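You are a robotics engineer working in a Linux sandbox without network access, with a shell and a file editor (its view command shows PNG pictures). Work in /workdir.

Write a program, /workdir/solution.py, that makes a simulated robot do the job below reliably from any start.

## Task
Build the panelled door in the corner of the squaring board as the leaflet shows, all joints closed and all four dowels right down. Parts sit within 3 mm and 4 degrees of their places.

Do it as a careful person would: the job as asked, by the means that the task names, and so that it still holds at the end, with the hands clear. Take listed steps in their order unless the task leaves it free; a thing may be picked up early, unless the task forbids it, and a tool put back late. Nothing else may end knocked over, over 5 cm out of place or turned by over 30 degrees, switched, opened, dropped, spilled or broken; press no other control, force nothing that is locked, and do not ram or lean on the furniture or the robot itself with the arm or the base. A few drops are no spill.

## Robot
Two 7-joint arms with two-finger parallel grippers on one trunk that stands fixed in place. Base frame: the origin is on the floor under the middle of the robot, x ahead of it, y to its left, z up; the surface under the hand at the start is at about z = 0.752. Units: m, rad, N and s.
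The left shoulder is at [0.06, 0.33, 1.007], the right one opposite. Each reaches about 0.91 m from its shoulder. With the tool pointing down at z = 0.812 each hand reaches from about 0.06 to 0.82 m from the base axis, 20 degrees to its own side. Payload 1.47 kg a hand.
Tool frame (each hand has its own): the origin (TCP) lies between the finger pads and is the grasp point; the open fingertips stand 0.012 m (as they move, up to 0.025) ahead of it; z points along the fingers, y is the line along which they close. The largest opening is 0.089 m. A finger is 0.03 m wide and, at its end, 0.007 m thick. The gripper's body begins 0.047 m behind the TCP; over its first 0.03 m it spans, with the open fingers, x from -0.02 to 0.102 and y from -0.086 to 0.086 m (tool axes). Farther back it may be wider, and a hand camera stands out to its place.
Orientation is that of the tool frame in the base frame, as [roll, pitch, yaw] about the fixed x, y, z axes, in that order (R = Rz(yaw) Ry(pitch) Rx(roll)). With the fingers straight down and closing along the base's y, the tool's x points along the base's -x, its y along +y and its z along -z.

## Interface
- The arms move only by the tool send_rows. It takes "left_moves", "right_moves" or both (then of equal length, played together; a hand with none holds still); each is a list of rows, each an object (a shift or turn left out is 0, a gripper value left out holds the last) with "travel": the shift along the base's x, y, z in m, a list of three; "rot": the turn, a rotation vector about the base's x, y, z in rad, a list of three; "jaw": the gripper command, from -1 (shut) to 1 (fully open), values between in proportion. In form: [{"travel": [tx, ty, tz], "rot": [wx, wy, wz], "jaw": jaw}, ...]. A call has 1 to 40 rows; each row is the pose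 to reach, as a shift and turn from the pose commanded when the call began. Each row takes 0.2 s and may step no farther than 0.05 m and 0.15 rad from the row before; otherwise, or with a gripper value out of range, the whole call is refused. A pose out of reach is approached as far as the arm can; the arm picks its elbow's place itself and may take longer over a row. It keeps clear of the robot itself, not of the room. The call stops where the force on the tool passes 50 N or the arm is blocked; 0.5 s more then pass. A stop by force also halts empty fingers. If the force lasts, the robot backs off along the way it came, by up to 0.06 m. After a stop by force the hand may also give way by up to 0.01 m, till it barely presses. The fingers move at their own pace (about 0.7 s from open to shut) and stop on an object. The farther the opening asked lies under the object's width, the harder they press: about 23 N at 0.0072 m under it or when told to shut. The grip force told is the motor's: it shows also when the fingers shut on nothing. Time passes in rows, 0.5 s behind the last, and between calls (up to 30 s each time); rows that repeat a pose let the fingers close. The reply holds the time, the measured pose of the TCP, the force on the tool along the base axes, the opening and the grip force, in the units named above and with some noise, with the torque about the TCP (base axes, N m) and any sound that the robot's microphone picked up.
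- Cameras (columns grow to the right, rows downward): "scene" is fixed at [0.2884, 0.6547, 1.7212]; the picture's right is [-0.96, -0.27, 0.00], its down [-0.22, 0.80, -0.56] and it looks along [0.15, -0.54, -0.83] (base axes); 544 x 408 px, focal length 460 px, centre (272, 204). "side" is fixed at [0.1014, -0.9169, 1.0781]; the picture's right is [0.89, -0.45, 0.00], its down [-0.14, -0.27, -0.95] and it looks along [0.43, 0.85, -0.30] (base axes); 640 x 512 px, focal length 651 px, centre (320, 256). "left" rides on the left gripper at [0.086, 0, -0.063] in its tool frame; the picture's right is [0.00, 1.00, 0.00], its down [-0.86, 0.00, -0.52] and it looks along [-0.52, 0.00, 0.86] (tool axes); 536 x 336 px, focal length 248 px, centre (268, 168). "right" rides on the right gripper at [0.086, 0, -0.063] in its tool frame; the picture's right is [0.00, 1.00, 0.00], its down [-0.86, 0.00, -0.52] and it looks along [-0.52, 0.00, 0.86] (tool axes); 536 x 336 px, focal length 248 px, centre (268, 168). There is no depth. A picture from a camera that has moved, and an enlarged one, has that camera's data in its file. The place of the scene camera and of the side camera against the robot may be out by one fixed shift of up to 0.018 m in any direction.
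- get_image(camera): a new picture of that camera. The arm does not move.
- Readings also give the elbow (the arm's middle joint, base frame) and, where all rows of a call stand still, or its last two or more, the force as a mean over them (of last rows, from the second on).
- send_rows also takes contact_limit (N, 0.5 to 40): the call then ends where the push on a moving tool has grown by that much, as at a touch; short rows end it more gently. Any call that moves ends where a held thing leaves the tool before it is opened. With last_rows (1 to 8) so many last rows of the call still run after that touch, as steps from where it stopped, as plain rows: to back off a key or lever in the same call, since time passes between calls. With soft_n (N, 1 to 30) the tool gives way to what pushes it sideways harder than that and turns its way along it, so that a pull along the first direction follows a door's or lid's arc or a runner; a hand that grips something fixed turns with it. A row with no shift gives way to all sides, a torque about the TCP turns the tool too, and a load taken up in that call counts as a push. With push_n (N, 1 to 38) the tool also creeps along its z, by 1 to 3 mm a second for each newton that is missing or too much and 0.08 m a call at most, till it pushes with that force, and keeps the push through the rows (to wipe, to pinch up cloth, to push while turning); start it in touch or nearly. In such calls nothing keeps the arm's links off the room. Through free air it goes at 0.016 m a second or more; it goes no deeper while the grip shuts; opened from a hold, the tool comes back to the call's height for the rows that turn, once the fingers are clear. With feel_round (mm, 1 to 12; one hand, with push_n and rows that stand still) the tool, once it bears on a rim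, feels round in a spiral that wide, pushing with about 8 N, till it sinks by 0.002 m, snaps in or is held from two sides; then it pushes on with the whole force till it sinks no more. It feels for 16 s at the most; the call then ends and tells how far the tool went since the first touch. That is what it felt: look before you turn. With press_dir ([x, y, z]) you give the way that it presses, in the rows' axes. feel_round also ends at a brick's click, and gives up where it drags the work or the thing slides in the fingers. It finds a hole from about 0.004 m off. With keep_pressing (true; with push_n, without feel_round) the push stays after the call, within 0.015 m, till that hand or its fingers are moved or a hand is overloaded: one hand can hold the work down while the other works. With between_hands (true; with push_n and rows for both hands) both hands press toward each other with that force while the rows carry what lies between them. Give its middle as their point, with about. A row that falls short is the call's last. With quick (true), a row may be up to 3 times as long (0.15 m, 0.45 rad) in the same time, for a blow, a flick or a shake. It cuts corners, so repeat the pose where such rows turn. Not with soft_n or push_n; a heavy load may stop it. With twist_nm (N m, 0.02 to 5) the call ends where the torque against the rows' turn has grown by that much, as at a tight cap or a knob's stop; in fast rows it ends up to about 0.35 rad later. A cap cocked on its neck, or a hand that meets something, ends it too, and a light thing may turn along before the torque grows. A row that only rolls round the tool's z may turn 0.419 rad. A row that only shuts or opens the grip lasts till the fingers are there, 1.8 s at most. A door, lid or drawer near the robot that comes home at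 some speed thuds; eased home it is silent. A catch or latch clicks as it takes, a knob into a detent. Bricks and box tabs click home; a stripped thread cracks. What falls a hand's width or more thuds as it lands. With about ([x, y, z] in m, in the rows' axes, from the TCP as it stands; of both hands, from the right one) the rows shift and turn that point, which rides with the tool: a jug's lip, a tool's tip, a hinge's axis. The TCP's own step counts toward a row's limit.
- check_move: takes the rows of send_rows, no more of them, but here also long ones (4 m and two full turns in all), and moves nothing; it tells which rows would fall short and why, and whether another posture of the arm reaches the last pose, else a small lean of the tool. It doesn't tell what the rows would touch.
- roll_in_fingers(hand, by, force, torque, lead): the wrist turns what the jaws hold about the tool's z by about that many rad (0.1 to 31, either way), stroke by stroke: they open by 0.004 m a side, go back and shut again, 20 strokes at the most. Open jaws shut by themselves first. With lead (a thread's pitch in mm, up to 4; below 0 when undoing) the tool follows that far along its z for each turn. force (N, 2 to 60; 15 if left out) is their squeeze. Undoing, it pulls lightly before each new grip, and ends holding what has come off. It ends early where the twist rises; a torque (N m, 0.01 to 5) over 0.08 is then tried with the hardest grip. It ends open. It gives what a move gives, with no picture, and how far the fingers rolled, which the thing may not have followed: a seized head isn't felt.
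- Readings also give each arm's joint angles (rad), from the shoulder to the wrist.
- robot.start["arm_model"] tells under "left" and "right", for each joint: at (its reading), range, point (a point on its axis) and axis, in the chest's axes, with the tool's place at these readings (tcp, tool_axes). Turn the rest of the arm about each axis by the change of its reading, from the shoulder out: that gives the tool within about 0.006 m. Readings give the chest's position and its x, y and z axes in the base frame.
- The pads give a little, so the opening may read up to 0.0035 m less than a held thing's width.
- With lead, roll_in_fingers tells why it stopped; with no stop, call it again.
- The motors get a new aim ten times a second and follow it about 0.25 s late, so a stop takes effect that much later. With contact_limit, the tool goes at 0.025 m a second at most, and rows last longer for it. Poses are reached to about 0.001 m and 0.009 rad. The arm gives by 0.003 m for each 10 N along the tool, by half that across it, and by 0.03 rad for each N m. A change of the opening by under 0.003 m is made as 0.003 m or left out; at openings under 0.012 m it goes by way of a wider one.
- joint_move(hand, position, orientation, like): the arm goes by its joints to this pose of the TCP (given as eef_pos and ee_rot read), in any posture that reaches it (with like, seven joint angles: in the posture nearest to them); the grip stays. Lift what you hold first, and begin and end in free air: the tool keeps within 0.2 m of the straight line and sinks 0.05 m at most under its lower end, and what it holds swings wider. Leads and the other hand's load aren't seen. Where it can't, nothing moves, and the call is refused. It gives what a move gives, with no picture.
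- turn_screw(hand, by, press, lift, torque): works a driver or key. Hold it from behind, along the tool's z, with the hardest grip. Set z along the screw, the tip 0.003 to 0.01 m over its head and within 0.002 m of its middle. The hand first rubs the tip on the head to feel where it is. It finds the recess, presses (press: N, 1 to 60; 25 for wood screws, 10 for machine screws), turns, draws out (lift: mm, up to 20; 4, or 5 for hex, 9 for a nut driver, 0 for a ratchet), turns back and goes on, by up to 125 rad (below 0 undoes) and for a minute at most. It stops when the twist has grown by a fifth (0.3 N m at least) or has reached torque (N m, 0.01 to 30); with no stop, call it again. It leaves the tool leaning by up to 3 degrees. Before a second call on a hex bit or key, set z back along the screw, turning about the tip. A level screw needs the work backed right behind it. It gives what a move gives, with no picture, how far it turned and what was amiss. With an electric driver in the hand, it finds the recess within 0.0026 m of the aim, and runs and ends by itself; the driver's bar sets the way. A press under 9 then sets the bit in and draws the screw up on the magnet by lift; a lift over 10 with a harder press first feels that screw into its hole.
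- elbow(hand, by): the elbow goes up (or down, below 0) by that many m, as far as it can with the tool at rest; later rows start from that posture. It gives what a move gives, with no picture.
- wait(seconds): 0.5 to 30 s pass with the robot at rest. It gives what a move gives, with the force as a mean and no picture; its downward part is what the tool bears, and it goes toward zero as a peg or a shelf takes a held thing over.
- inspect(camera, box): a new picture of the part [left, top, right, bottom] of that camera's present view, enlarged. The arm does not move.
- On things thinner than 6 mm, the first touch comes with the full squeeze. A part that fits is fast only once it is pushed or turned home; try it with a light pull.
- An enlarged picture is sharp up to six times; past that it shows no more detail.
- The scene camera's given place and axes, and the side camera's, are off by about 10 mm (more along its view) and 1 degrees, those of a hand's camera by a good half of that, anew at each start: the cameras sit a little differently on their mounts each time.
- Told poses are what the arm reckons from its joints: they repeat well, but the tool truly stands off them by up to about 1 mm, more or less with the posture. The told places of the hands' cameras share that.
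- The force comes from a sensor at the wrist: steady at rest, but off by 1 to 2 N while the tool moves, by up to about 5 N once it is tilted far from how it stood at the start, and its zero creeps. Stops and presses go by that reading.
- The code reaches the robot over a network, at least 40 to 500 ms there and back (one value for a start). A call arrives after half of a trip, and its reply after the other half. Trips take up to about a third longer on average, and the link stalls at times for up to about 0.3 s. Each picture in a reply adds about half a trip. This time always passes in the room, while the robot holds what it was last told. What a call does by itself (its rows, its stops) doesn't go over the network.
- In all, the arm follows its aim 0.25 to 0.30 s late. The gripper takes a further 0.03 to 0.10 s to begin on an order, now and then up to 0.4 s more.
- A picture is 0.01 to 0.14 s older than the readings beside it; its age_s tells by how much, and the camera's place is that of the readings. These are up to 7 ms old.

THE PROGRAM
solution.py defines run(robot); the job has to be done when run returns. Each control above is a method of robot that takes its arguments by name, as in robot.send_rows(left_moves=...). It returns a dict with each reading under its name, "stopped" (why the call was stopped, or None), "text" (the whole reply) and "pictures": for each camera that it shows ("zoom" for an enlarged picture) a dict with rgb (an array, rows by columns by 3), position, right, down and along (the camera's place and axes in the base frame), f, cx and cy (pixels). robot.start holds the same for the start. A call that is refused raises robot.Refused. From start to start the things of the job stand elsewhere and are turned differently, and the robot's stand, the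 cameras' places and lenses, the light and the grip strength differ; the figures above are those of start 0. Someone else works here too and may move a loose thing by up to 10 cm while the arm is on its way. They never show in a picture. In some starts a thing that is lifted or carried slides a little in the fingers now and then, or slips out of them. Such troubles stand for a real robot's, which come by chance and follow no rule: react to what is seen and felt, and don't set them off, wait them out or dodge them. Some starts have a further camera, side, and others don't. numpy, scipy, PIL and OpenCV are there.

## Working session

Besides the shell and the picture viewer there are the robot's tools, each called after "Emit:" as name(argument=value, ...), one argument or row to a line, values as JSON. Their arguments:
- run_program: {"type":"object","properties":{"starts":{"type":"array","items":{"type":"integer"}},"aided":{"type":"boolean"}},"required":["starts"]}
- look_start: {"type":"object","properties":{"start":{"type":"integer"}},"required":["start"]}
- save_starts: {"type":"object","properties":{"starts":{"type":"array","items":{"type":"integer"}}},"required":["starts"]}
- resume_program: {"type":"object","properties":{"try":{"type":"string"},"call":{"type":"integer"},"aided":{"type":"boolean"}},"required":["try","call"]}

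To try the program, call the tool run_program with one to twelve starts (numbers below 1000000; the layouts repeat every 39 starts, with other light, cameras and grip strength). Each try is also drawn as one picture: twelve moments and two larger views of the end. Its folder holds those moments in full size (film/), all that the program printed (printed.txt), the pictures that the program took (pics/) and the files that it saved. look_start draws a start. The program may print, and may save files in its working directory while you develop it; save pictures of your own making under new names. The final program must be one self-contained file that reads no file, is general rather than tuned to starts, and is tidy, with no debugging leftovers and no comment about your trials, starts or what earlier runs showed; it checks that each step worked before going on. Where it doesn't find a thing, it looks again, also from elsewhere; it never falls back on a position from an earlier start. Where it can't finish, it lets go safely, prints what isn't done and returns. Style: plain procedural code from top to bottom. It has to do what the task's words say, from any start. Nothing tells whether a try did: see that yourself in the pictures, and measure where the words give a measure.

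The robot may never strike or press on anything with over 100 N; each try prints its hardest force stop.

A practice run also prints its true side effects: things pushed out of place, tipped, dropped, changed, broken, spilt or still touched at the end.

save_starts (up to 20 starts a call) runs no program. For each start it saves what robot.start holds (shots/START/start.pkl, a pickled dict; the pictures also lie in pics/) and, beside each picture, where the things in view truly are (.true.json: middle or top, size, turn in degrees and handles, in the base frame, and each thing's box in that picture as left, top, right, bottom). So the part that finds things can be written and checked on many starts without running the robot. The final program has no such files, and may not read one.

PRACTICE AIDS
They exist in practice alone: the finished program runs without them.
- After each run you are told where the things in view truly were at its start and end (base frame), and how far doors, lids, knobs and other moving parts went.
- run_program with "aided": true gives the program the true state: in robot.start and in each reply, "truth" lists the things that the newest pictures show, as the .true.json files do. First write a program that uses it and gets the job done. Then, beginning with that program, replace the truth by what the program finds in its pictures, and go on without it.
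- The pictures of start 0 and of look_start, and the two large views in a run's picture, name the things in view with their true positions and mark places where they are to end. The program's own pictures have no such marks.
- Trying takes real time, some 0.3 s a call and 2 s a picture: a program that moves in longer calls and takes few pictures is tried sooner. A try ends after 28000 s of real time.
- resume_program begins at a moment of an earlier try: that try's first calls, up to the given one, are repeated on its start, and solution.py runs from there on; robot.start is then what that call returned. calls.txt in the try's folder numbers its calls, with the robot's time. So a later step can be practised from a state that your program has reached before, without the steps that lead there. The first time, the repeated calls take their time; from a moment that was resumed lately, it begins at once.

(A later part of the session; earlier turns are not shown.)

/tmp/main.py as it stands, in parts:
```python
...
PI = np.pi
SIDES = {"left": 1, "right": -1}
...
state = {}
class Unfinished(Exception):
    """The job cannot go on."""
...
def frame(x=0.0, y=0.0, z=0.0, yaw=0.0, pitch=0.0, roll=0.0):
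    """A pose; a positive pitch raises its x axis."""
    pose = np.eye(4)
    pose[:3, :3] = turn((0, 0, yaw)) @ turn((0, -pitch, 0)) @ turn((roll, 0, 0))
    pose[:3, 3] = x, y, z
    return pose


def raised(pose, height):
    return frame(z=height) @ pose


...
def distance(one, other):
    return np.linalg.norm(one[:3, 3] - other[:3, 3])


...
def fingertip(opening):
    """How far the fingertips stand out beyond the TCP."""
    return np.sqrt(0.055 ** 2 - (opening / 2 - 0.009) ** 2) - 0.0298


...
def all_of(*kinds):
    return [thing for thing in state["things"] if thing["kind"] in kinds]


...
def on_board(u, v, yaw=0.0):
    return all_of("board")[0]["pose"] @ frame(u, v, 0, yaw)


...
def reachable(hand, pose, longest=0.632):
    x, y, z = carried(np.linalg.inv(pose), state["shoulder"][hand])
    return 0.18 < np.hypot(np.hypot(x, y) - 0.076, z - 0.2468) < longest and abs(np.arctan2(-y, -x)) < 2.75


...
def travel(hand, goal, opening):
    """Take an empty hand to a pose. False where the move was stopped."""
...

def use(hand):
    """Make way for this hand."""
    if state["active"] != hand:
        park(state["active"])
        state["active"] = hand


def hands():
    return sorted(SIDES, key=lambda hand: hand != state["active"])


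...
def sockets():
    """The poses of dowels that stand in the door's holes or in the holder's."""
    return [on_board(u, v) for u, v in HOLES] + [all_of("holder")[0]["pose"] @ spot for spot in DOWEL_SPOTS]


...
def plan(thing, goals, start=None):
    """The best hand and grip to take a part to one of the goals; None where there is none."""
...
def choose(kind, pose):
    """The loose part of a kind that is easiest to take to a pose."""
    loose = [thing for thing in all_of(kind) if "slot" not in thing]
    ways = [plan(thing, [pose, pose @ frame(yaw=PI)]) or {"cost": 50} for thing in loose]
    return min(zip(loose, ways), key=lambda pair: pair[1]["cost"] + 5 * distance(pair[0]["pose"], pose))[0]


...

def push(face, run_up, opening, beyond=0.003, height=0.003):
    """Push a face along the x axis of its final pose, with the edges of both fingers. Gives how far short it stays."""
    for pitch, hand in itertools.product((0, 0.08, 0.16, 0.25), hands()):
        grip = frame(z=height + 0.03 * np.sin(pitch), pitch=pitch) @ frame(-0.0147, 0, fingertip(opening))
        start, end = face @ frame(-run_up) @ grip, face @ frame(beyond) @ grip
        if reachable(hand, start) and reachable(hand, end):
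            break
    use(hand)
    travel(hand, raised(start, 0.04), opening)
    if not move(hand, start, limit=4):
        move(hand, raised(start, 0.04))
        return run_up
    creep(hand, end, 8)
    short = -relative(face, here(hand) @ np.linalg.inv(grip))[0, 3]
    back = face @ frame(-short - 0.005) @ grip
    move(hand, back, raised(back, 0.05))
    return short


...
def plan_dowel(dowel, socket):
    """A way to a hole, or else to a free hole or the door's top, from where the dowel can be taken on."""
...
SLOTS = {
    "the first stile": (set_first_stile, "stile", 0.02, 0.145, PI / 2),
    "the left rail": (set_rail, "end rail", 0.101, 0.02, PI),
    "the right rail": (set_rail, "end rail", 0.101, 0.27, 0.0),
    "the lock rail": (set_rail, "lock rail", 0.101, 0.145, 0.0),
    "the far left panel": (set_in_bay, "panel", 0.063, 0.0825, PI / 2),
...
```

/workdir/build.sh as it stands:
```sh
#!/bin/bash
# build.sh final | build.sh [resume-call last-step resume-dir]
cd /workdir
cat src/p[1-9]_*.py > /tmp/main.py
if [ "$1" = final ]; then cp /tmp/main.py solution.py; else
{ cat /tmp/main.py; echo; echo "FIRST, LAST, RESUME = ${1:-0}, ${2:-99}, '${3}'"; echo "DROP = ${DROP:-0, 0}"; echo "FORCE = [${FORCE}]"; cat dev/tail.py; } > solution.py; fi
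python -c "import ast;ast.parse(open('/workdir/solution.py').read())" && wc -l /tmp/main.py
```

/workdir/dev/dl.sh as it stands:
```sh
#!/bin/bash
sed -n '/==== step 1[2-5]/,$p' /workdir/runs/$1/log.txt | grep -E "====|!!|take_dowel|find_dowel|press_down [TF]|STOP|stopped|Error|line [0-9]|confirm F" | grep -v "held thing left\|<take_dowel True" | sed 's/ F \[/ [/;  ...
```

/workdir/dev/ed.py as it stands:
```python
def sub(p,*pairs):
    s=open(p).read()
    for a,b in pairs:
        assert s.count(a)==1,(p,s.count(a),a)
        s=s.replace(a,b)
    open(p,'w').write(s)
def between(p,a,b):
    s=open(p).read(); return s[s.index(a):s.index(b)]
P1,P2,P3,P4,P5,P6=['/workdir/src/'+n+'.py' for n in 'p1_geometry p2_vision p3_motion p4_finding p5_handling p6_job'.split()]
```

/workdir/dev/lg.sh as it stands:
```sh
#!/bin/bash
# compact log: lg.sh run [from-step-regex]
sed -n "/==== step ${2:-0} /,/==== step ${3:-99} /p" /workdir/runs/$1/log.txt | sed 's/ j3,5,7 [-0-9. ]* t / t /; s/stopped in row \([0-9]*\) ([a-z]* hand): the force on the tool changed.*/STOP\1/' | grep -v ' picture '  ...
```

```bash
cd /workdir && cat > /tmp/e.py <<'EOF'
exec(open('/workdir/dev/ed.py').read())
old=between(P5,'def push(face','    use(hand)\n    travel(hand, raised(start, 0.04), opening)')
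sub(P5,(old,'''def plan_push(face, run, opening, height):
    """A hand that reaches along a push, its pose at the face and its opening. To lean sideways, the fingers close."""
    leans = [(pitch, 0) for pitch in (0, 0.08, 0.16, 0.25, 0.35)] + [(0, roll) for roll in (0.2, -0.2, 0.4, -0.4)]
    for (pitch, roll), hand in itertools.product(leans + [(0.45, 0), (0, 0.55), (0, -0.55)], hands()):
        width = 0.01 if roll else opening
        grip = frame(z=height + 0.03 * np.sin(pitch) + 0.01 * abs(roll), pitch=pitch, roll=roll)
        grip = grip @ frame(-0.0147, 0, fingertip(width))
        if all(reachable(hand, face @ frame(x) @ grip) for x in run):
            return hand, grip, width
    raise Unfinished("a part cannot be reached to push it home")


def push(face, run_up, opening, beyond=0.003, height=0.003):
    """Push a face along the x axis of its final pose, with the edges of both fingers. Gives how far short it stays."""
    hand, grip, opening = plan_push(face, (-run_up, beyond), opening, height)
    start, end = face @ frame(-run_up) @ grip, face @ frame(beyond) @ grip
'''))
EOF
python /tmp/e.py && ./build.sh final && cat > dev/reach.py <<'EOF'
# reach of all fixed moves over a range of board places
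import time,sys
exec(open('/tmp/main.py').read())
np.set_printoptions(suppress=True,linewidth=200)
def ypr(g): return Rotation.from_matrix(g[:3,:3]).as_euler('ZYX')
def info(w):
    if not w: return 'NONE!!'
    g=w['grip'];r=np.degrees(ypr(g))
    return '%s%.1f'%(w['hand'][0],w['cost'])
def pp(face,run,op,h=.003,b=.003):
    try: hand,g,w=plan_push(face,(-run,b),op,h)
    except Unfinished: return 'NONE!!'
    r=ypr(g); return hand[0]+('p%.2f'%-r[1] if abs(r[1])>.01 else '')+('r%.2f'%r[2] if abs(r[2])>.01 else '')
for X in (.497,.547,.747,.797,.847):
  for Y in (-.105,-.055,.045,.145,.195,.245):
    B=frame(X,Y,.752,PI)
    state.update(things=[{'kind':'board','pose':B},{'kind':'leaflet','pose':frame(X+.136,Y-.2,.74)},{'kind':'holder','pose':frame(X-.03,Y+.28,.74)}],active='right',shoulder={h:np.array([.06,s*.33,1.007]) for h,s in SIDES.items()})
    o=[pp(on_board(.04,.156,PI),.208,.07),pp(on_board(.022,.29,-PI/2),.02,.01,.01),'sq',pp(on_board(.101,.29,-PI/2),.018,.07,.01,.004),'bay']
    for u in (.092,.168):
        for v in (.0825,.2075): o.append(pp(on_board(u,v,PI),.194-u+.008,.05))
    o+=['st2',pp(on_board(.202,.145,PI),.04,.07),'|']
    for name,(f,kind,u,v,yaw) in SLOTS.items():
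        slot=on_board(u,v,yaw)
        if kind=='dowel':
            if not all_of('dowel'): state['things']+=[{'kind':'dowel','pose':p} for p in sockets()[4:]]
            d=choose('dowel',slot); d['slot']=name; s='d'
            for k in range(3):
                try: w=plan_dowel(d,slot)
                except Unfinished: s+='NONE!!';break
                s+=info(w); d['pose']=raised(w['goal'],-.006)
                if distance(d['pose'],slot)<.004: break
            d['pose']=slot; s+='/'+info(plan(d,[slot])); o.append(s); continue
        t={'kind':kind}; state['things'].append(t)
        if 'rail' in kind: t['pose']=on_board(.15,np.clip(v,.045,.26),yaw); o.append(info(plan(t,[slot])))
        elif kind!='stile': t['pose']=on_board(.235,v,yaw); o.append(info(plan(t,[on_board(.165 if kind=='panel' else .14,v,yaw)])))
        elif u>.1: t['pose']=on_board(.24,v,yaw); o.append(info(plan(t,[on_board(.214,v,yaw)])))
        t['pose']=slot
    print(X,Y,' '.join(o),flush=True)
EOF
timeout 550 python dev/reach.py
```

```text
1611 /tmp/main.py
0.497 -0.105 l r sq r bay r lp0.16 r l st2 l | r2.4 r0.0 r0.0 r0.6 l0.7 r0.6 l1.2 r1.4 l1.5 r1.6 dr0.0/r0.0 dr0.0/r0.0 dr0.0/r0.0 dr0.0/r0.0
0.497 -0.055 l r sq r bay r l r l st2 l | r2.5 r0.0 r0.0 r0.2 l0.7 r0.2 l0.7 r0.9 l1.5 r1.1 dr0.0/r0.0 dr0.0/r0.0 dr0.0/r0.0 dr0.4/r0.0
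0.497 0.045 r r sq r bay r r r r st2 r | r2.5 r0.0 r0.1 r0.1 r0.2 r0.1 r0.2 r0.8 r0.9 r1.1 dr0.5/r0.0 dl0.7/r0.0 dl0.7/r0.0 dl0.7/r0.0
0.497 0.145 r r sq r bay r r r r st2 r | r2.6 r0.1 r0.1 r0.1 r0.1 r0.1 r0.1 r0.8 r0.9 r1.0 dl0.7/r0.0 dl0.7/r0.0 dl0.7/r0.0 dl0.7/r0.0
0.497 0.195 r r sq r bay r r r r st2 r | r2.6 r0.1 r0.2 r0.0 r0.1 r0.1 r0.1 r0.8 r0.8 r1.0 dl0.7/r0.0 dl0.7/r0.0 dl0.7/r0.0 dl0.7/r0.0
0.497 0.245 r r sq r bay r r r r st2 r | r2.6 r0.1 r0.2 r0.0 r0.1 r0.0 r0.1 r0.8 r0.8 r1.0 dl0.7/r0.0 dl0.7/r0.0 dl0.7/r0.0 dl0.7/r0.0
0.547 -0.105 lp0.25 r sq r bay r r r r st2 l | r2.4 r0.0 r0.0 r0.2 r0.9 r0.3 r0.9 r1.0 r1.6 r1.2 dr0.0/r0.0 dr0.0/r0.0 dr0.0/r0.0 dr0.4/r0.0
0.547 -0.055 l r sq r bay r r r r st2 r | r2.4 r0.0 r0.0 r0.2 r0.4 r0.2 r0.4 r0.9 r1.1 r1.2 dr0.0/r0.0 dr0.4/r0.0 dr0.4/r0.0 dr0.4/r0.0
0.547 0.045 r r sq r bay r r r r st2 r | r2.5 r0.0 r0.1 r0.1 r0.2 r0.1 r0.2 r0.9 r1.0 r1.1 dl0.7/r0.0 dr0.9/r0.0 dl0.7/r0.0 dl0.7/r0.0
0.547 0.145 r r sq r bay r r r r st2 r | r2.5 r0.1 r0.1 r0.1 r0.1 r0.1 r0.1 r0.8 r0.9 r1.1 dl0.7/r0.0 dl0.7/r0.0 dl0.7/r0.0 dl0.7/r0.0
0.547 0.195 r r sq r bay r r r r st2 r | r2.5 r0.1 r0.1 r0.1 r0.1 r0.1 r0.1 r0.8 r0.9 r1.1 dl0.7/r0.0 dl0.7/r0.0 dl0.7/r0.0 dl0.7/r0.0
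0.547 0.245 r r sq r bay r r r r st2 r | r2.6 r0.1 r0.2 r0.1 r0.1 r0.1 r0.1 r0.8 r0.8 r1.0 dl0.7/r0.0 dl0.7/r0.0 dl0.7/r0.0 dl0.7/r0.4
0.747 -0.105 r r sq r bay r r r r st2 r | r2.4 r0.0 r0.0 r0.3 r0.5 r0.3 r0.5 r1.1 r1.2 r1.3 dr1.3/r0.0 dr1.3/r0.0 dl0.7/r0.0 dl2.0/r0.0
0.747 -0.055 r r sq r bay r r r r st2 r | r2.4 r0.0 r0.0 r0.3 r0.4 r0.3 r0.4 r1.0 r1.2 r1.3 dr1.3/r0.0 dr11.1/r0.0 dl0.7/r0.0 dl1.6/r0.5
0.747 0.045 r r sq r bay r r r r st2 r | r2.4 r0.0 r0.0 r0.2 r0.3 r0.2 r0.3 r1.0 r1.1 r1.2 dl1.6/r0.0 dl6.9/r0.0 dl0.7/r0.0 dl1.1/r0.9
0.747 0.145 rp0.08 r sq r bay r r r r st2 r | r2.9 r0.0 r0.1 r0.2 r0.2 r0.2 r0.2 r0.9 r1.0 r1.2 dl0.7/r0.0 dl2.0/r0.0 dl0.7/r0.0 dl0.7/l0.7
0.747 0.195 l r sq r bay l r r r st2 r | l3.1 r0.0 r0.1 r0.1 r0.2 r0.1 r0.2 r0.9 r0.9 r1.1 dl0.7/r0.0 dl1.6/r0.5 dl0.7/r0.4 dl0.7/l0.7
0.747 0.245 l rp0.16 sq r bay l r r r st2 r | l3.1 r0.1 r0.5 r0.6 r0.2 r0.6 r0.2 r1.3 r0.9 r1.1 dl0.7/r0.0 dl1.1/r0.5 dl0.7/l0.7 dl1.1/l0.7
0.797 -0.105 r rr-0.20 sq r bay r r r r st2 r | r2.4 r0.0 r0.0 r0.3 r0.5 r0.3 r0.5 r1.1 r1.2 r1.3 dr7.1/r0.0 dr11.1/r0.4 dl1.1/r0.0 dl6.9/r0.4
0.797 -0.055 r rr-0.20 sq r bay r r r r st2 r | r2.4 r0.0 r0.0 r0.3 r0.4 r0.3 r0.4 r1.1 r1.2 r1.3 dl6.9/r0.0 dl2.0r0.9/r0.4 dl0.7/r0.0 dl2.0/r0.9
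0.797 0.045 rp0.08 rr-0.20 sq r bay r r r r st2 r | r2.9 r0.0 r0.0 r0.2 r0.3 r0.2 r0.3 r1.0 r1.1 r1.2 dl1.6/r0.0 dl1.6r2.0/r0.4 dl0.7/r0.0 dl1.6/l1.6
0.797 0.145 rp0.25 rr-0.20 sq r bay l r r r st2 r | l3.1 r0.0 r0.5 r0.2 r0.2 r0.6 r0.2 r0.9 r1.0 r1.2 dl1.1/r0.0 dl6.9/r0.4 dl0.7/r0.4 dl1.1/l1.1
0.797 0.195 lp0.16 rr-0.20 sq r bay l rp0.08 l r st2 r | l3.1 r0.0 r0.5 r0.6 r0.2 l1.0 r0.2 r1.3 r1.0 r1.1 dl0.7/r0.0 dl2.0/r0.9 dl1.1/l0.7 dl1.1/l1.1
0.797 0.245 lp0.08 rr-0.40 sq r bay l l l r st2 r | l3.1 r0.0 l0.7 r1.0 r0.2 l1.0 r0.2 r1.8 r0.9 r1.2 dl0.7/r0.0 dl1.6/r0.9 dl1.1/l0.7 dl1.6/l1.1
0.847 -0.105 rp0.16 rr-0.40 sq r bay r r r r st2 r | r2.8 r0.0 r0.0 r0.4 r0.5 r0.4 r0.5 r1.1 r1.2 r1.4 dr12.5/r0.0 dl10.2r0.9/r0.9 dl1.6/r0.0 dl9.2/r0.9
0.847 -0.055 rp0.16 rr-0.40 sq r bay rp0.08 r r r st2 r | r2.8 r0.0 r0.0 r0.3 r0.4 r0.3 r0.4 r1.1 r1.2 r1.3 dl6.9r2.0/r0.0 dl8.4r2.0/r0.9 dl1.1/r0.0 dl6.9/r2.0
0.847 0.045 rp0.25 rr-0.40 sq r bay rp0.16 r r r st2 r | r3.9 r0.0 r0.5 r0.2 r0.3 r0.7 r0.3 r1.0 r1.1 r1.2 dl2.0/r0.0 dl1.6r0.9/r0.9 dl1.1/r0.0 dl2.0/l2.8
0.847 0.145 rp0.45 rr-0.40 sq rp0.08 bay lp0.16 rp0.16 l r st2 r | l3.5 r0.5 r0.9 l1.0 r0.3 l1.0 r0.3 l1.7 r1.0 r1.2 dl1.6/r0.0 dl9.4/r0.9 dl1.1/l0.7 dl1.6/l1.6
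0.847 0.195 lp0.45 rr-0.40 sq rp0.25 bay lp0.08 rp0.25 l r st2 r | l3.1 r0.5 l1.2 l1.0 r0.2 l1.0 r0.7 l1.7 r1.0 r1.2 dl1.1/r0.0 dl6.9/r2.0 dl1.6/l0.7 dl2.0/l1.6
0.847 0.245 lp0.35 rr-0.55 sq rr-0.20 bay l lp0.16 l l st2 l | l3.1 r0.9 l1.2 l1.0 r0.6 l1.0 r1.1 l1.8 r1.4 r1.2 dl1.6/r0.0 dl6.9/r2.1 dl1.6/l0.7 dl2.0/l1.6
```

```bash
cd /workdir && ./build.sh
```

```text
1611 /tmp/main.py
```

Emit:
run_program(
  starts=[30,69,108],
  aided=true,
)

```text
start 30: the program ran to its end; ended at 1035 s after 706 calls; force stops 0; side effects: none; picture: runs/034_start30/film.png
truly, at the start (base frame, m): door stile middle [0.762, 0.177, 0.75], turned 0.0 degrees; end rail middle [0.585, 0.314, 0.75], turned -90.0 degrees; short muntin middle [0.808, -0.25, 0.75], turned -168.0 degrees; raised panel middle [0.661, -0.278, 0.75], turned -5.0 degrees; raised panel middle [0.51, -0.313, 0.75], turned 37.0 degrees; door stile middle [0.627, 0.238, 0.75], turned 1.0 degrees; end rail middle [0.544, 0.475, 0.75], turned -15.0 degrees; short muntin middle [0.654, -0.5, 0.75], turned -141.0 degrees; raised panel middle [0.625, -0.378, 0.75], turned 92.0 degrees; raised panel middle [0.505, -0.492, 0.75], turned -103.0 degrees; lock rail middle [0.767, -0.427, 0.75], turned -160.0 degrees; walnut dowel middle [0.67, 0.43, 0.771], turned -108.0 degrees; walnut dowel middle [0.711, 0.417, 0.771], turned -108.0 degrees; walnut dowel middle [0.656, 0.388, 0.771], turned -108.0 degrees; walnut dowel middle [0.698, 0.375, 0.771], turned -108.0 degrees; peg holder middle [0.684, 0.403, 0.752], turned -108.0 degrees
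truly, at the end (base frame, m): door stile middle [0.615, -0.049, 0.762], turned 90.0 degrees; end rail middle [0.696, 0.075, 0.762], turned -90.0 degrees; short muntin middle [0.697, 0.013, 0.762], turned -90.0 degrees; raised panel middle [0.734, -0.112, 0.762], turned 90.0 degrees; raised panel middle [0.734, 0.012, 0.762], turned 90.0 degrees; door stile middle [0.776, -0.05, 0.762], turned -90.0 degrees; end rail middle [0.695, -0.174, 0.762], turned 90.0 degrees; short muntin middle [0.697, -0.112, 0.762], turned -90.0 degrees; raised panel middle [0.658, 0.013, 0.762], turned -90.0 degrees; raised panel middle [0.658, -0.112, 0.762], turned 90.0 degrees; lock rail middle [0.695, -0.05, 0.762], turned -90.0 degrees; walnut dowel middle [0.772, 0.075, 0.777], turned -151.0 degrees; walnut dowel middle [0.619, 0.075, 0.777], turned -153.0 degrees; walnut dowel middle [0.771, -0.175, 0.777], turned 152.0 degrees; walnut dowel middle [0.619, -0.175, 0.777], turned -180.0 degrees
At the end the left muntin was not seen in its place.
At the end the right muntin was not seen in its place.

start 69: the program ran to its end; ended at 1143 s after 724 calls; force stops 0; side effects: none; picture: runs/034_start69/film.png
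truly, at the start (base frame, m): door stile middle [0.762, 0.177, 0.75], turned 0.0 degrees; end rail middle [0.585, 0.314, 0.75], turned -90.0 degrees; short muntin middle [0.808, -0.25, 0.75], turned -168.0 degrees; raised panel middle [0.661, -0.278, 0.75], turned -5.0 degrees; raised panel middle [0.51, -0.313, 0.75], turned 37.0 degrees; door stile middle [0.627, 0.238, 0.75], turned 1.0 degrees; end rail middle [0.544, 0.475, 0.75], turned -15.0 degrees; short muntin middle [0.654, -0.5, 0.75], turned -141.0 degrees; raised panel middle [0.625, -0.378, 0.75], turned 92.0 degrees; raised panel middle [0.505, -0.492, 0.75], turned -103.0 degrees; lock rail middle [0.767, -0.427, 0.75], turned -160.0 degrees; walnut dowel middle [0.67, 0.43, 0.771], turned -108.0 degrees; walnut dowel middle [0.711, 0.417, 0.771], turned -108.0 degrees; walnut dowel middle [0.656, 0.388, 0.771], turned -108.0 degrees; walnut dowel middle [0.698, 0.375, 0.771], turned -108.0 degrees; peg holder middle [0.684, 0.403, 0.752], turned -108.0 degrees
truly, at the end (base frame, m): door stile middle [0.615, -0.05, 0.762], turned 90.0 degrees; end rail middle [0.696, 0.075, 0.762], turned -90.0 degrees; short muntin middle [0.696, 0.013, 0.762], turned -90.0 degrees; raised panel middle [0.734, -0.113, 0.762], turned 90.0 degrees; raised panel middle [0.734, 0.012, 0.762], turned 90.0 degrees; door stile middle [0.776, -0.05, 0.762], turned -90.0 degrees; end rail middle [0.695, -0.174, 0.762], turned 90.0 degrees; short muntin middle [0.697, -0.112, 0.762], turned -90.0 degrees; raised panel middle [0.659, 0.013, 0.762], turned -90.0 degrees; raised panel middle [0.659, -0.112, 0.762], turned 90.0 degrees; lock rail middle [0.695, -0.05, 0.762], turned -90.0 degrees; walnut dowel middle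 [0.771, 0.075, 0.777], turned -149.0 degrees; walnut dowel middle [0.619, 0.075, 0.777], turned -153.0 degrees; walnut dowel middle [0.771, -0.175, 0.777], turned 153.0 degrees; walnut dowel middle [0.619, -0.175, 0.777], turned -180.0 degrees

start 108: the program ran to its end; ended at 1292 s after 676 calls; force stops 0; side effects: door peg3 on the floor; picture: runs/034_start108/film.png
truly, at the start (base frame, m): door stile middle [0.762, 0.177, 0.75], turned 0.0 degrees; end rail middle [0.585, 0.314, 0.75], turned -90.0 degrees; short muntin middle [0.808, -0.25, 0.75], turned -168.0 degrees; raised panel middle [0.661, -0.278, 0.75], turned -5.0 degrees; raised panel middle [0.51, -0.313, 0.75], turned 37.0 degrees; door stile middle [0.627, 0.238, 0.75], turned 1.0 degrees; end rail middle [0.544, 0.475, 0.75], turned -15.0 degrees; short muntin middle [0.654, -0.5, 0.75], turned -141.0 degrees; raised panel middle [0.625, -0.378, 0.75], turned 92.0 degrees; raised panel middle [0.505, -0.492, 0.75], turned -103.0 degrees; lock rail middle [0.767, -0.427, 0.75], turned -160.0 degrees; walnut dowel middle [0.67, 0.43, 0.771], turned -108.0 degrees; walnut dowel middle [0.711, 0.417, 0.771], turned -108.0 degrees; walnut dowel middle [0.656, 0.388, 0.771], turned -108.0 degrees; walnut dowel middle [0.698, 0.375, 0.771], turned -108.0 degrees
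truly, at the end (base frame, m): door stile middle [0.615, -0.049, 0.762], turned 90.0 degrees; end rail middle [0.696, 0.075, 0.762], turned -90.0 degrees; short muntin middle [0.697, 0.013, 0.762], turned -90.0 degrees; raised panel middle [0.734, -0.112, 0.762], turned 90.0 degrees; raised panel middle [0.734, 0.012, 0.762], turned 90.0 degrees; door stile middle [0.776, -0.05, 0.762], turned -90.0 degrees; end rail middle [0.695, -0.174, 0.762], turned 90.0 degrees; short muntin middle [0.697, -0.112, 0.762], turned -90.0 degrees; raised panel middle [0.659, 0.013, 0.762], turned -90.0 degrees; raised panel middle [0.659, -0.112, 0.762], turned 90.0 degrees; lock rail middle [0.695, -0.049, 0.762], turned -90.0 degrees; walnut dowel middle [0.669, 0.43, 0.771], turned -108.0 degrees; walnut dowel middle [0.711, 0.417, 0.771], turned -108.0 degrees; walnut dowel middle [0.656, 0.389, 0.771], turned -108.0 degrees; walnut dowel middle [0.337, 0.125, 0.005], turned -38.0 degrees
Stopped: a dowel is lost. Not done: the near right dowel, the far right dowel, the near left dowel, the far left dowel.
```

```bash
cd /workdir && sed -n '/==== step 12 /,$p' runs/034_start108/log.txt | grep -v ' picture ' | sed 's/ j3,5,7 [-0-9. ]* t / t /' | cut -c1-280 | sed -n '28,75p'; echo; for s in 30 69; do sed -n '/==== step 16 /,$p' runs/034_start$s/log.txt | grep confirm; done
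```

```text
#592 l 2 L (752.4 266.7 928.6 0.1) F [0.0, -0.6, -0.3] w 0.0888 0.0 t 1130.8 
#595 l J (670.4 189.8 940.9 -104.9) F [0.5, -0.4, -0.4] w 0.0888 0.0 t 1136.2 
#596 l 2 L (670.5 189.8 940.4 -104.8) F [0.2, -0.5, -0.5] w 0.0888 0.0 t 1137.7 
#599 l J (670.4 343.7 940.8 104.8) F [0.0, -0.6, -0.5] w 0.0888 0.1 t 1145.0 
#600 l 2 L (670.4 343.6 940.8 105.2) F [0.1, -0.6, -0.4] w 0.0888 0.1 t 1146.5 
>take_dowel left dowel cost 0.9 shift -6 z 55.5 ypr [-45. -20.   0.] open 26 from (698.7 374.9 746.0 72.6) to B(177.0 270.0 6.0 180.0)
 #603 l J (660.5 354.7 895.6 27.2) F [0.2, -0.5, -0.4] w 0.0888 0.1 t 1151.2 
 #604 l 2 L (660.6 354.9 895.5 27.6) F [0.2, -0.5, -0.5] w 0.0888 0.1 t 1152.7 
 confirm True holder (685.1 403.2 740.0 72.3) moved 1.1 [ 1.  1. nan] 1.0 truth-est(-0.6 1.0 0.0 180 tilt 0)
 #608 l 2 L (681.3 366.7 834.2 27.6) F [-0.1, -0.5, -0.5] w 0.0264 0.0 t 1158.1 
 #609 l 1 L5 (692.3 371.6 801.3 27.6) F [0.1, -0.7, -0.6] w 0.0264 0.1 t 1160.6 
 #610 l 1 L (692.1 371.5 801.3 27.1) F [0.0, -0.8, -0.5] w 0.01 24.3 t 1162.0 
<take_dowel True
>drop_in 
 #611 l 1 L (691.8 371.8 837.4 27.1) F [0.2, -0.7, -0.3] w 0.01 23.8 t 1163.4 
 #612 l 20 L B(172.8 231.2 100.8 138.9) F [0.0, -0.8, -0.4] w 0.0 17.4 t 1168.4 stopped in row 19 (left hand): the held thing left the tool; the commanded pose is now the measured one stopped in row 19 (left hand): the held thing left the tool; the commanded pose is now the measu
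 #614 l 1 L B(172.8 231.1 100.8 139.1) F [0.0, -0.7, -0.3] w 0.0199 0.0 t 1171.6  heard: thud, thud
 #615 l 2 L B(186.5 219.4 145.8 139.1) F [-0.2, -0.7, -1.0] w 0.0199 0.0 t 1173.0 
 >find_dowel (699.4 375.6 746.0 72.3) [0.699 0.376]
 #616 l J B(75.8 114.5 174.1 -179.8) F [0.1, -0.8, -0.7] w 0.0199 0.1 t 1174.9 
 #617 l 2 L B(75.9 114.8 174.5 -179.8) F [-0.1, -0.7, -0.5] w 0.0888 0.0 t 1176.9 
 #620 l J B(198.8 186.3 185.3 74.8) F [-0.1, -0.4, -0.3] w 0.0888 0.0 t 1182.3 
 #621 l 2 L B(198.8 186.3 185.2 74.9) F [-0.1, -0.3, -0.4] w 0.0888 0.0 t 1183.8 
 #624 l J B(140.8 71.1 196.9 -90.2) F [0.0, -0.6, -0.3] w 0.0888 0.0 t 1190.9 
 #625 l 2 L B(140.9 71.2 196.8 -90.2) F [-0.1, -0.5, -0.3] w 0.0888 0.1 t 1192.5 
 #628 l J (752.2 266.9 929.0 0.2) F [-0.2, -0.2, -0.6] w 0.0888 0.1 t 1198.2 
 #629 l 2 L (752.3 267.0 928.8 0.3) F [-0.2, -0.3, -0.4] w 0.0888 0.0 t 1199.7 
 #632 l J (670.6 189.7 940.8 -105.0) F [0.1, -0.6, -0.4] w 0.0888 0.0 t 1205.0 
 #633 l 2 L (670.5 189.7 940.7 -104.9) F [0.1, -0.4, -0.4] w 0.0888 0.0 t 1206.5 
 #636 l J (670.7 343.3 941.1 105.3) F [0.1, -0.6, -0.5] w 0.0888 0.1 t 1214.0 
 #637 l 2 L (670.7 343.2 941.1 105.3) F [0.0, -0.6, -0.4] w 0.0888 0.0 t 1215.4 
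 #640 l J B(156.7 75.6 284.4 -179.9) F [-0.3, -0.1, -0.6] w 0.0888 0.0 t 1226.6 
 #641 l 2 L B(156.7 75.5 283.9 -179.8) F [-0.1, -0.3, -0.5] w 0.0888 0.0 t 1228.1 
 #644 l J (430.0 220.3 1035.8 -0.4) F [-0.3, -0.5, -0.3] w 0.0888 0.0 t 1232.8 
 #645 l 2 L (430.5 220.3 1035.8 -0.3) F [-0.2, -0.5, -0.3] w 0.0888 0.1 t 1234.2 
 #648 l J (700.8 380.2 1035.5 0.2) F [0.1, -0.6, -0.4] w 0.0888 0.2 t 1238.9 
 #649 l 2 L (700.6 380.0 1035.7 0.2) F [0.0, -0.4, -0.4] w 0.0888 0.1 t 1240.5 
 #652 l J (461.8 499.5 1035.6 0.3) F [-0.1, -0.6, -0.3] w 0.0888 0.1 t 1245.6 
 #653 l 2 L (460.9 499.3 1035.2 0.3) F [-0.2, -0.6, -0.2] w 0.0888 0.0 t 1247.8 
 #656 l J (329.7 519.9 1007.6 0.1) F [-0.3, -0.2, -0.4] w 0.0888 0.1 t 1252.0 
 #657 l 2 L (330.0 520.0 1007.2 -0.0) F [-0.1, -0.5, -0.5] w 0.0888 0.0 t 1253.5 
 #658 r J (553.7 -359.3 1020.8 0.0) F [1.3, -2.1, -0.2] w 0.0888 0.0 t 1255.5 
 #659 r J B(157.8 115.0 283.4 179.9) F [0.9, -2.3, -0.4] w 0.0888 0.1 t 1257.7 
 #660 r 2 L B(158.0 115.1 283.5 179.9) F [0.8, -2.6, -0.3] w 0.0888 0.0 t 1259.1 
 #663 r J (430.0 -220.2 1035.4 0.4) F [0.6, -2.6, -0.2] w 0.0888 0.1 t 1263.7 
 #664 r 2 L (430.0 -220.0 1036.6 0.4) F [1.0, -2.3, -0.3] w 0.0888 0.1 t 1265.2 
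 #667 r J (701.7 -379.9 1035.7 -0.3) F [0.6, -2.2, -0.7] w 0.0888 0.1 t 1269.9 
 #668 r 2 L (701.3 -379.4 1035.9 -0.3) F [0.6, -2.5, -0.7] w 0.0888 0.0 t 1271.3 

confirm True stile B(181.5 144.8 0.0 -90.0) moved 0.6 [0.95 1.    nan] 1.19 truth-est(0.3 0.4 0.0 0 tilt 0)
confirm True stile B(20.6 145.4 0.0 89.9) moved 0.2 [0.89 1.    nan] 0.96 truth-est(-0.1 -0.3 0.0 0 tilt 0)
confirm True end rail B(100.6 20.6 0.0 -180.0) moved 0.5 [ 1. nan nan] 0.65 truth-est(-0.4 0.2 0.0 0 tilt 0)
confirm True end rail B(101.3 269.3 0.0 -0.1) moved 1.6 [ 1. nan nan] 0.86 truth-est(0.5 0.1 0.0 0 tilt 0)
confirm True lock rail B(101.1 145.1 0.0 0.1) moved 0.4 [0.96  nan  nan] 0.9 truth-est(0.7 0.3 0.0 -180 tilt 0)
confirm False muntin B(99.6 84.0 0.0 89.9) moved 0.3 [0.5 nan nan] 0.8 truth-est(-1.6 -0.3 0.0 0 tilt 0)
confirm False muntin B(99.3 208.7 0.0 89.9) moved 0.1 [0.5 nan nan] 0.8 truth-est(-1.3 -0.5 0.0 0 tilt 0)
confirm True stile B(20.6 145.4 0.0 89.9) moved 0.4 [ 1.  1. nan] 1.06 truth-est(-0.1 -0.4 0.0 0 tilt 0)
confirm True stile B(181.4 144.8 0.0 -90.1) moved 0.3 [0.99 1.    nan] 1.23 truth-est(-0.5 0.6 0.0 0 tilt 0)
confirm True end rail B(101.0 269.2 0.0 0.0) moved 1.2 [ 1. nan nan] 0.86 truth-est(1.0 0.1 0.0 -0 tilt 0)
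confirm True end rail B(100.9 20.8 0.0 179.9) moved 0.7 [0.98  nan  nan] 0.62 truth-est(-0.1 0.5 0.0 0 tilt 0)
confirm True lock rail B(100.8 145.0 0.0 -0.0) moved 0.7 [0.97  nan  nan] 0.92 truth-est(1.2 0.3 0.0 -180 tilt 0)
confirm True muntin B(99.7 208.8 0.0 89.9) moved 0.3 [ 1. nan nan] 1.6 truth-est(-1.6 -0.3 0.0 0 tilt 0)
confirm True muntin B(99.6 84.4 0.0 90.0) moved 0.1 [ 1. nan nan] 1.6 truth-est(-2.2 -1.4 0.0 0 tilt 0)
```

```bash
cd /workdir && for s in 30 69 108; do echo "## $s"; sed -n '/==== step 5 /,/==== step 11 /p' runs/034_start$s/log.txt | grep -E -A3 '^<push' | grep -E 'push|confirm'; done; dev/lg.sh 034_start30 7 8 | tail -32
```

```text
## 30
<push short 0.1
confirm True panel B(62.6 82.7 0.0 90.3) moved 0.9 [0.98 1.    nan] 0.5 truth-est(0.7 -1.4 0.0 180 tilt 0)
<push short -0.1
confirm True panel B(62.6 208.9 0.0 90.2) moved 0.5 [0.98 1.    nan] 0.5 truth-est(-0.6 -0.3 0.0 180 tilt 0)
<push short 0.0
confirm True muntin B(100.0 84.0 0.0 89.9) moved 1.0 [ 1. nan nan] 0.8 truth-est(-0.6 0.0 0.0 0 tilt 0)
<push short -0.3
confirm True muntin B(99.4 208.7 0.0 90.0) moved 1.6 [ 1. nan nan] 0.8 truth-est(0.7 -0.4 0.0 0 tilt 0)
<push short 0.2
confirm True panel B(138.5 83.1 0.0 90.1) moved 0.6 [0.95 1.    nan] 0.49 truth-est(-0.7 -0.4 0.0 -0 tilt 0)
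<push short -0.1
confirm True panel B(138.2 208.9 0.0 90.0) moved 1.0 [0.93 1.    nan] 0.48 truth-est(-0.5 -0.6 0.0 -180 tilt 0)
## 69
<push short -0.2
confirm True panel B(62.7 84.1 0.0 90.0) moved 1.6 [0.93 0.9   nan] 0.46 truth-est(0.2 -0.3 0.0 -180 tilt 0)
<push short 0.3
confirm True panel B(62.2 207.4 0.0 90.1) moved 1.3 [0.93 0.9   nan] 0.46 truth-est(-0.1 -0.8 0.0 180 tilt 0)
<push short 0.2
confirm True muntin B(99.8 84.4 0.0 90.1) moved 1.4 [ 1. nan nan] 0.8 truth-est(-0.2 -1.2 0.0 -0 tilt 0)
<push short 0.2
confirm True muntin B(100.1 208.8 0.0 90.2) moved 1.1 [ 1. nan nan] 0.8 truth-est(0.4 -0.9 0.0 -0 tilt 0)
<push short -0.7
confirm True panel B(137.7 82.3 0.0 90.3) moved 1.3 [0.97 1.    nan] 0.49 truth-est(-0.1 -0.3 0.0 -0 tilt 0)
<push short -0.6
confirm True panel B(137.4 208.8 0.0 90.2) moved 1.7 [0.93 1.    nan] 0.48 truth-est(0.4 -0.7 0.0 180 tilt 0)
## 108
<push short -0.2
confirm True panel B(62.1 82.9 0.0 90.0) moved 1.2 [0.97 1.    nan] 0.49 truth-est(0.4 -1.3 0.0 -180 tilt 0)
<push short 0.6
confirm True panel B(62.3 207.9 0.0 90.1) moved 1.6 [0.97 1.    nan] 0.49 truth-est(-0.6 -1.1 0.0 180 tilt 0)
<push short -0.4
confirm True muntin B(99.4 84.3 0.0 90.1) moved 1.6 [ 1. nan nan] 0.8 truth-est(0.0 -1.0 0.0 -0 tilt 0)
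<push short -0.2
confirm True muntin B(99.2 209.5 0.0 89.9) moved 1.8 [ 1. nan nan] 0.8 truth-est(0.7 -1.2 0.0 0 tilt 0)
<push short 0.1
confirm True panel B(137.9 82.6 0.0 90.2) moved 1.3 [0.98 1.    nan] 0.5 truth-est(-0.3 -0.5 0.0 -0 tilt 0)
<push short 0.3
confirm True panel B(137.7 208.3 0.0 90.1) moved 1.6 [0.97 1.    nan] 0.49 truth-est(0.0 -0.7 0.0 180 tilt 0)
>take right muntin cost 0.2 shift 0 z 27.9 ypr [0. 0. 0.] open 44 from B(233.7 82.2 0.0 -90.0) to B(140.0 82.5 0.0 -90.0)
 #325 r J B(233.8 82.0 128.4 -90.2) F [0.2, -0.1, 0.4] w 0.0889 0.1 t 485.3 
 #326 r 2 L B(233.9 82.1 128.5 -90.0) F [0.0, -0.2, 0.3] w 0.0889 0.0 t 486.3 
 confirm True muntin B(233.7 82.3 0.0 -90.1) moved 0.0 [ 1.  1. nan] 1.0 truth-est(-0.3 1.2 0.0 -180 tilt 0)
 #329 r 2 L B(233.9 82.3 61.6 -90.0) F [-0.1, -0.4, -0.3] w 0.0437 0.0 t 488.6 
 #330 r 1 L5 B(233.4 82.2 27.6 -90.0) F [0.1, -0.2, 0.3] w 0.0441 0.1 t 490.6 
 #331 r 1 L B(233.4 82.1 27.6 -90.0) F [-0.1, -0.1, 0.2] w 0.03 18.1 t 491.7 
<take True
#332 r 2 L8 B(225.4 83.2 27.3 -90.0) F [-0.1, 0.2, 0.7] w 0.03 17.6 t 492.7 
#333 r 6 L8 B(204.4 84.0 27.3 -90.0) F [0.1, -0.1, 0.0] w 0.03 18.2 t 494.5 
#334 r 6 L8 B(180.3 84.5 27.4 -90.2) F [-0.2, -0.1, 1.0] w 0.03 17.5 t 496.2 
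#335 r 1 L4 B(180.5 81.5 27.3 -90.0) F [0.1, 0.5, 0.4] w 0.03 17.4 t 497.1 
#336 r 2 L4 B(180.6 88.7 27.6 -90.0) F [0.1, 0.1, 0.1] w 0.03 17.9 t 498.1 
#337 r 1 L4 B(180.5 84.9 27.5 -90.0) F [0.1, -0.2, 0.5] w 0.03 17.8 t 498.9 
#338 r 4 L8 B(164.5 85.2 27.5 -90.0) F [0.1, 0.0, 0.3] w 0.03 17.7 t 500.2 
#339 r 7 L8 B(139.9 83.9 27.4 -90.2) F [0.1, -0.1, 0.2] w 0.03 17.8 t 502.2 
#340 r 1 L B(139.9 83.9 27.4 -90.2) F [0.0, 0.2, 0.1] w 0.0406 0.0 t 503.2 
#341 r 2 L B(139.6 83.8 77.5 -90.0) F [0.1, 0.1, -0.1] w 0.0406 0.2 t 504.2 
#342 r 2 L B(139.5 83.9 127.0 -90.0) F [-0.1, -0.1, -0.1] w 0.0889 0.0 t 505.2 
confirm True muntin B(138.5 84.0 0.0 -90.2) moved 1.4 [ 1. nan nan] 0.8 truth-est(-1.4 1.4 0.0 -180 tilt 0)
>push ('B(116.0 84.0 0.0 180.0)', array([0.0457, 0.05  , 0.    ]))
 #345 r J B(176.0 84.0 66.3 179.9) F [0.1, -0.1, 0.4] w 0.0889 0.0 t 509.1 
 #346 r 2 L B(176.1 84.1 66.2 179.9) F [0.2, -0.2, 0.2] w 0.0499 0.2 t 510.4 
 #347 r 2 L4 B(176.3 83.9 25.5 179.9) F [-0.2, 0.0, -0.3] w 0.0499 0.0 t 512.6 
 #348 r 12 L8 B(130.7 84.1 25.9 179.9) F [-0.3, -0.1, 0.2] w 0.0499 0.1 t 515.6 
 #349 r 3 L B(135.6 84.0 75.8 179.9) F [-0.2, -0.3, -0.3] w 0.0499 0.0 t 516.8 
<push short 0.0
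#350 r 4 L B(124.2 84.4 135.6 -179.8) F [-0.3, 0.0, -0.3] w 0.0889 0.0 t 518.2 
confirm True muntin B(100.0 84.0 0.0 89.9) moved 1.0 [ 1. nan nan] 0.8 truth-est(-0.6 0.0 0.0 0 tilt 0)
#353 r 3 L B(111.7 145.0 175.4 179.9) F [-0.1, 0.3, 0.0] w 0.0889 0.0 t 520.8 
review s1.00 e1.00 e1.00 l1.00 m1.00 p0.96 p1.00
==== step 8 the right muntin after call 355 real 665 cpu 56
```

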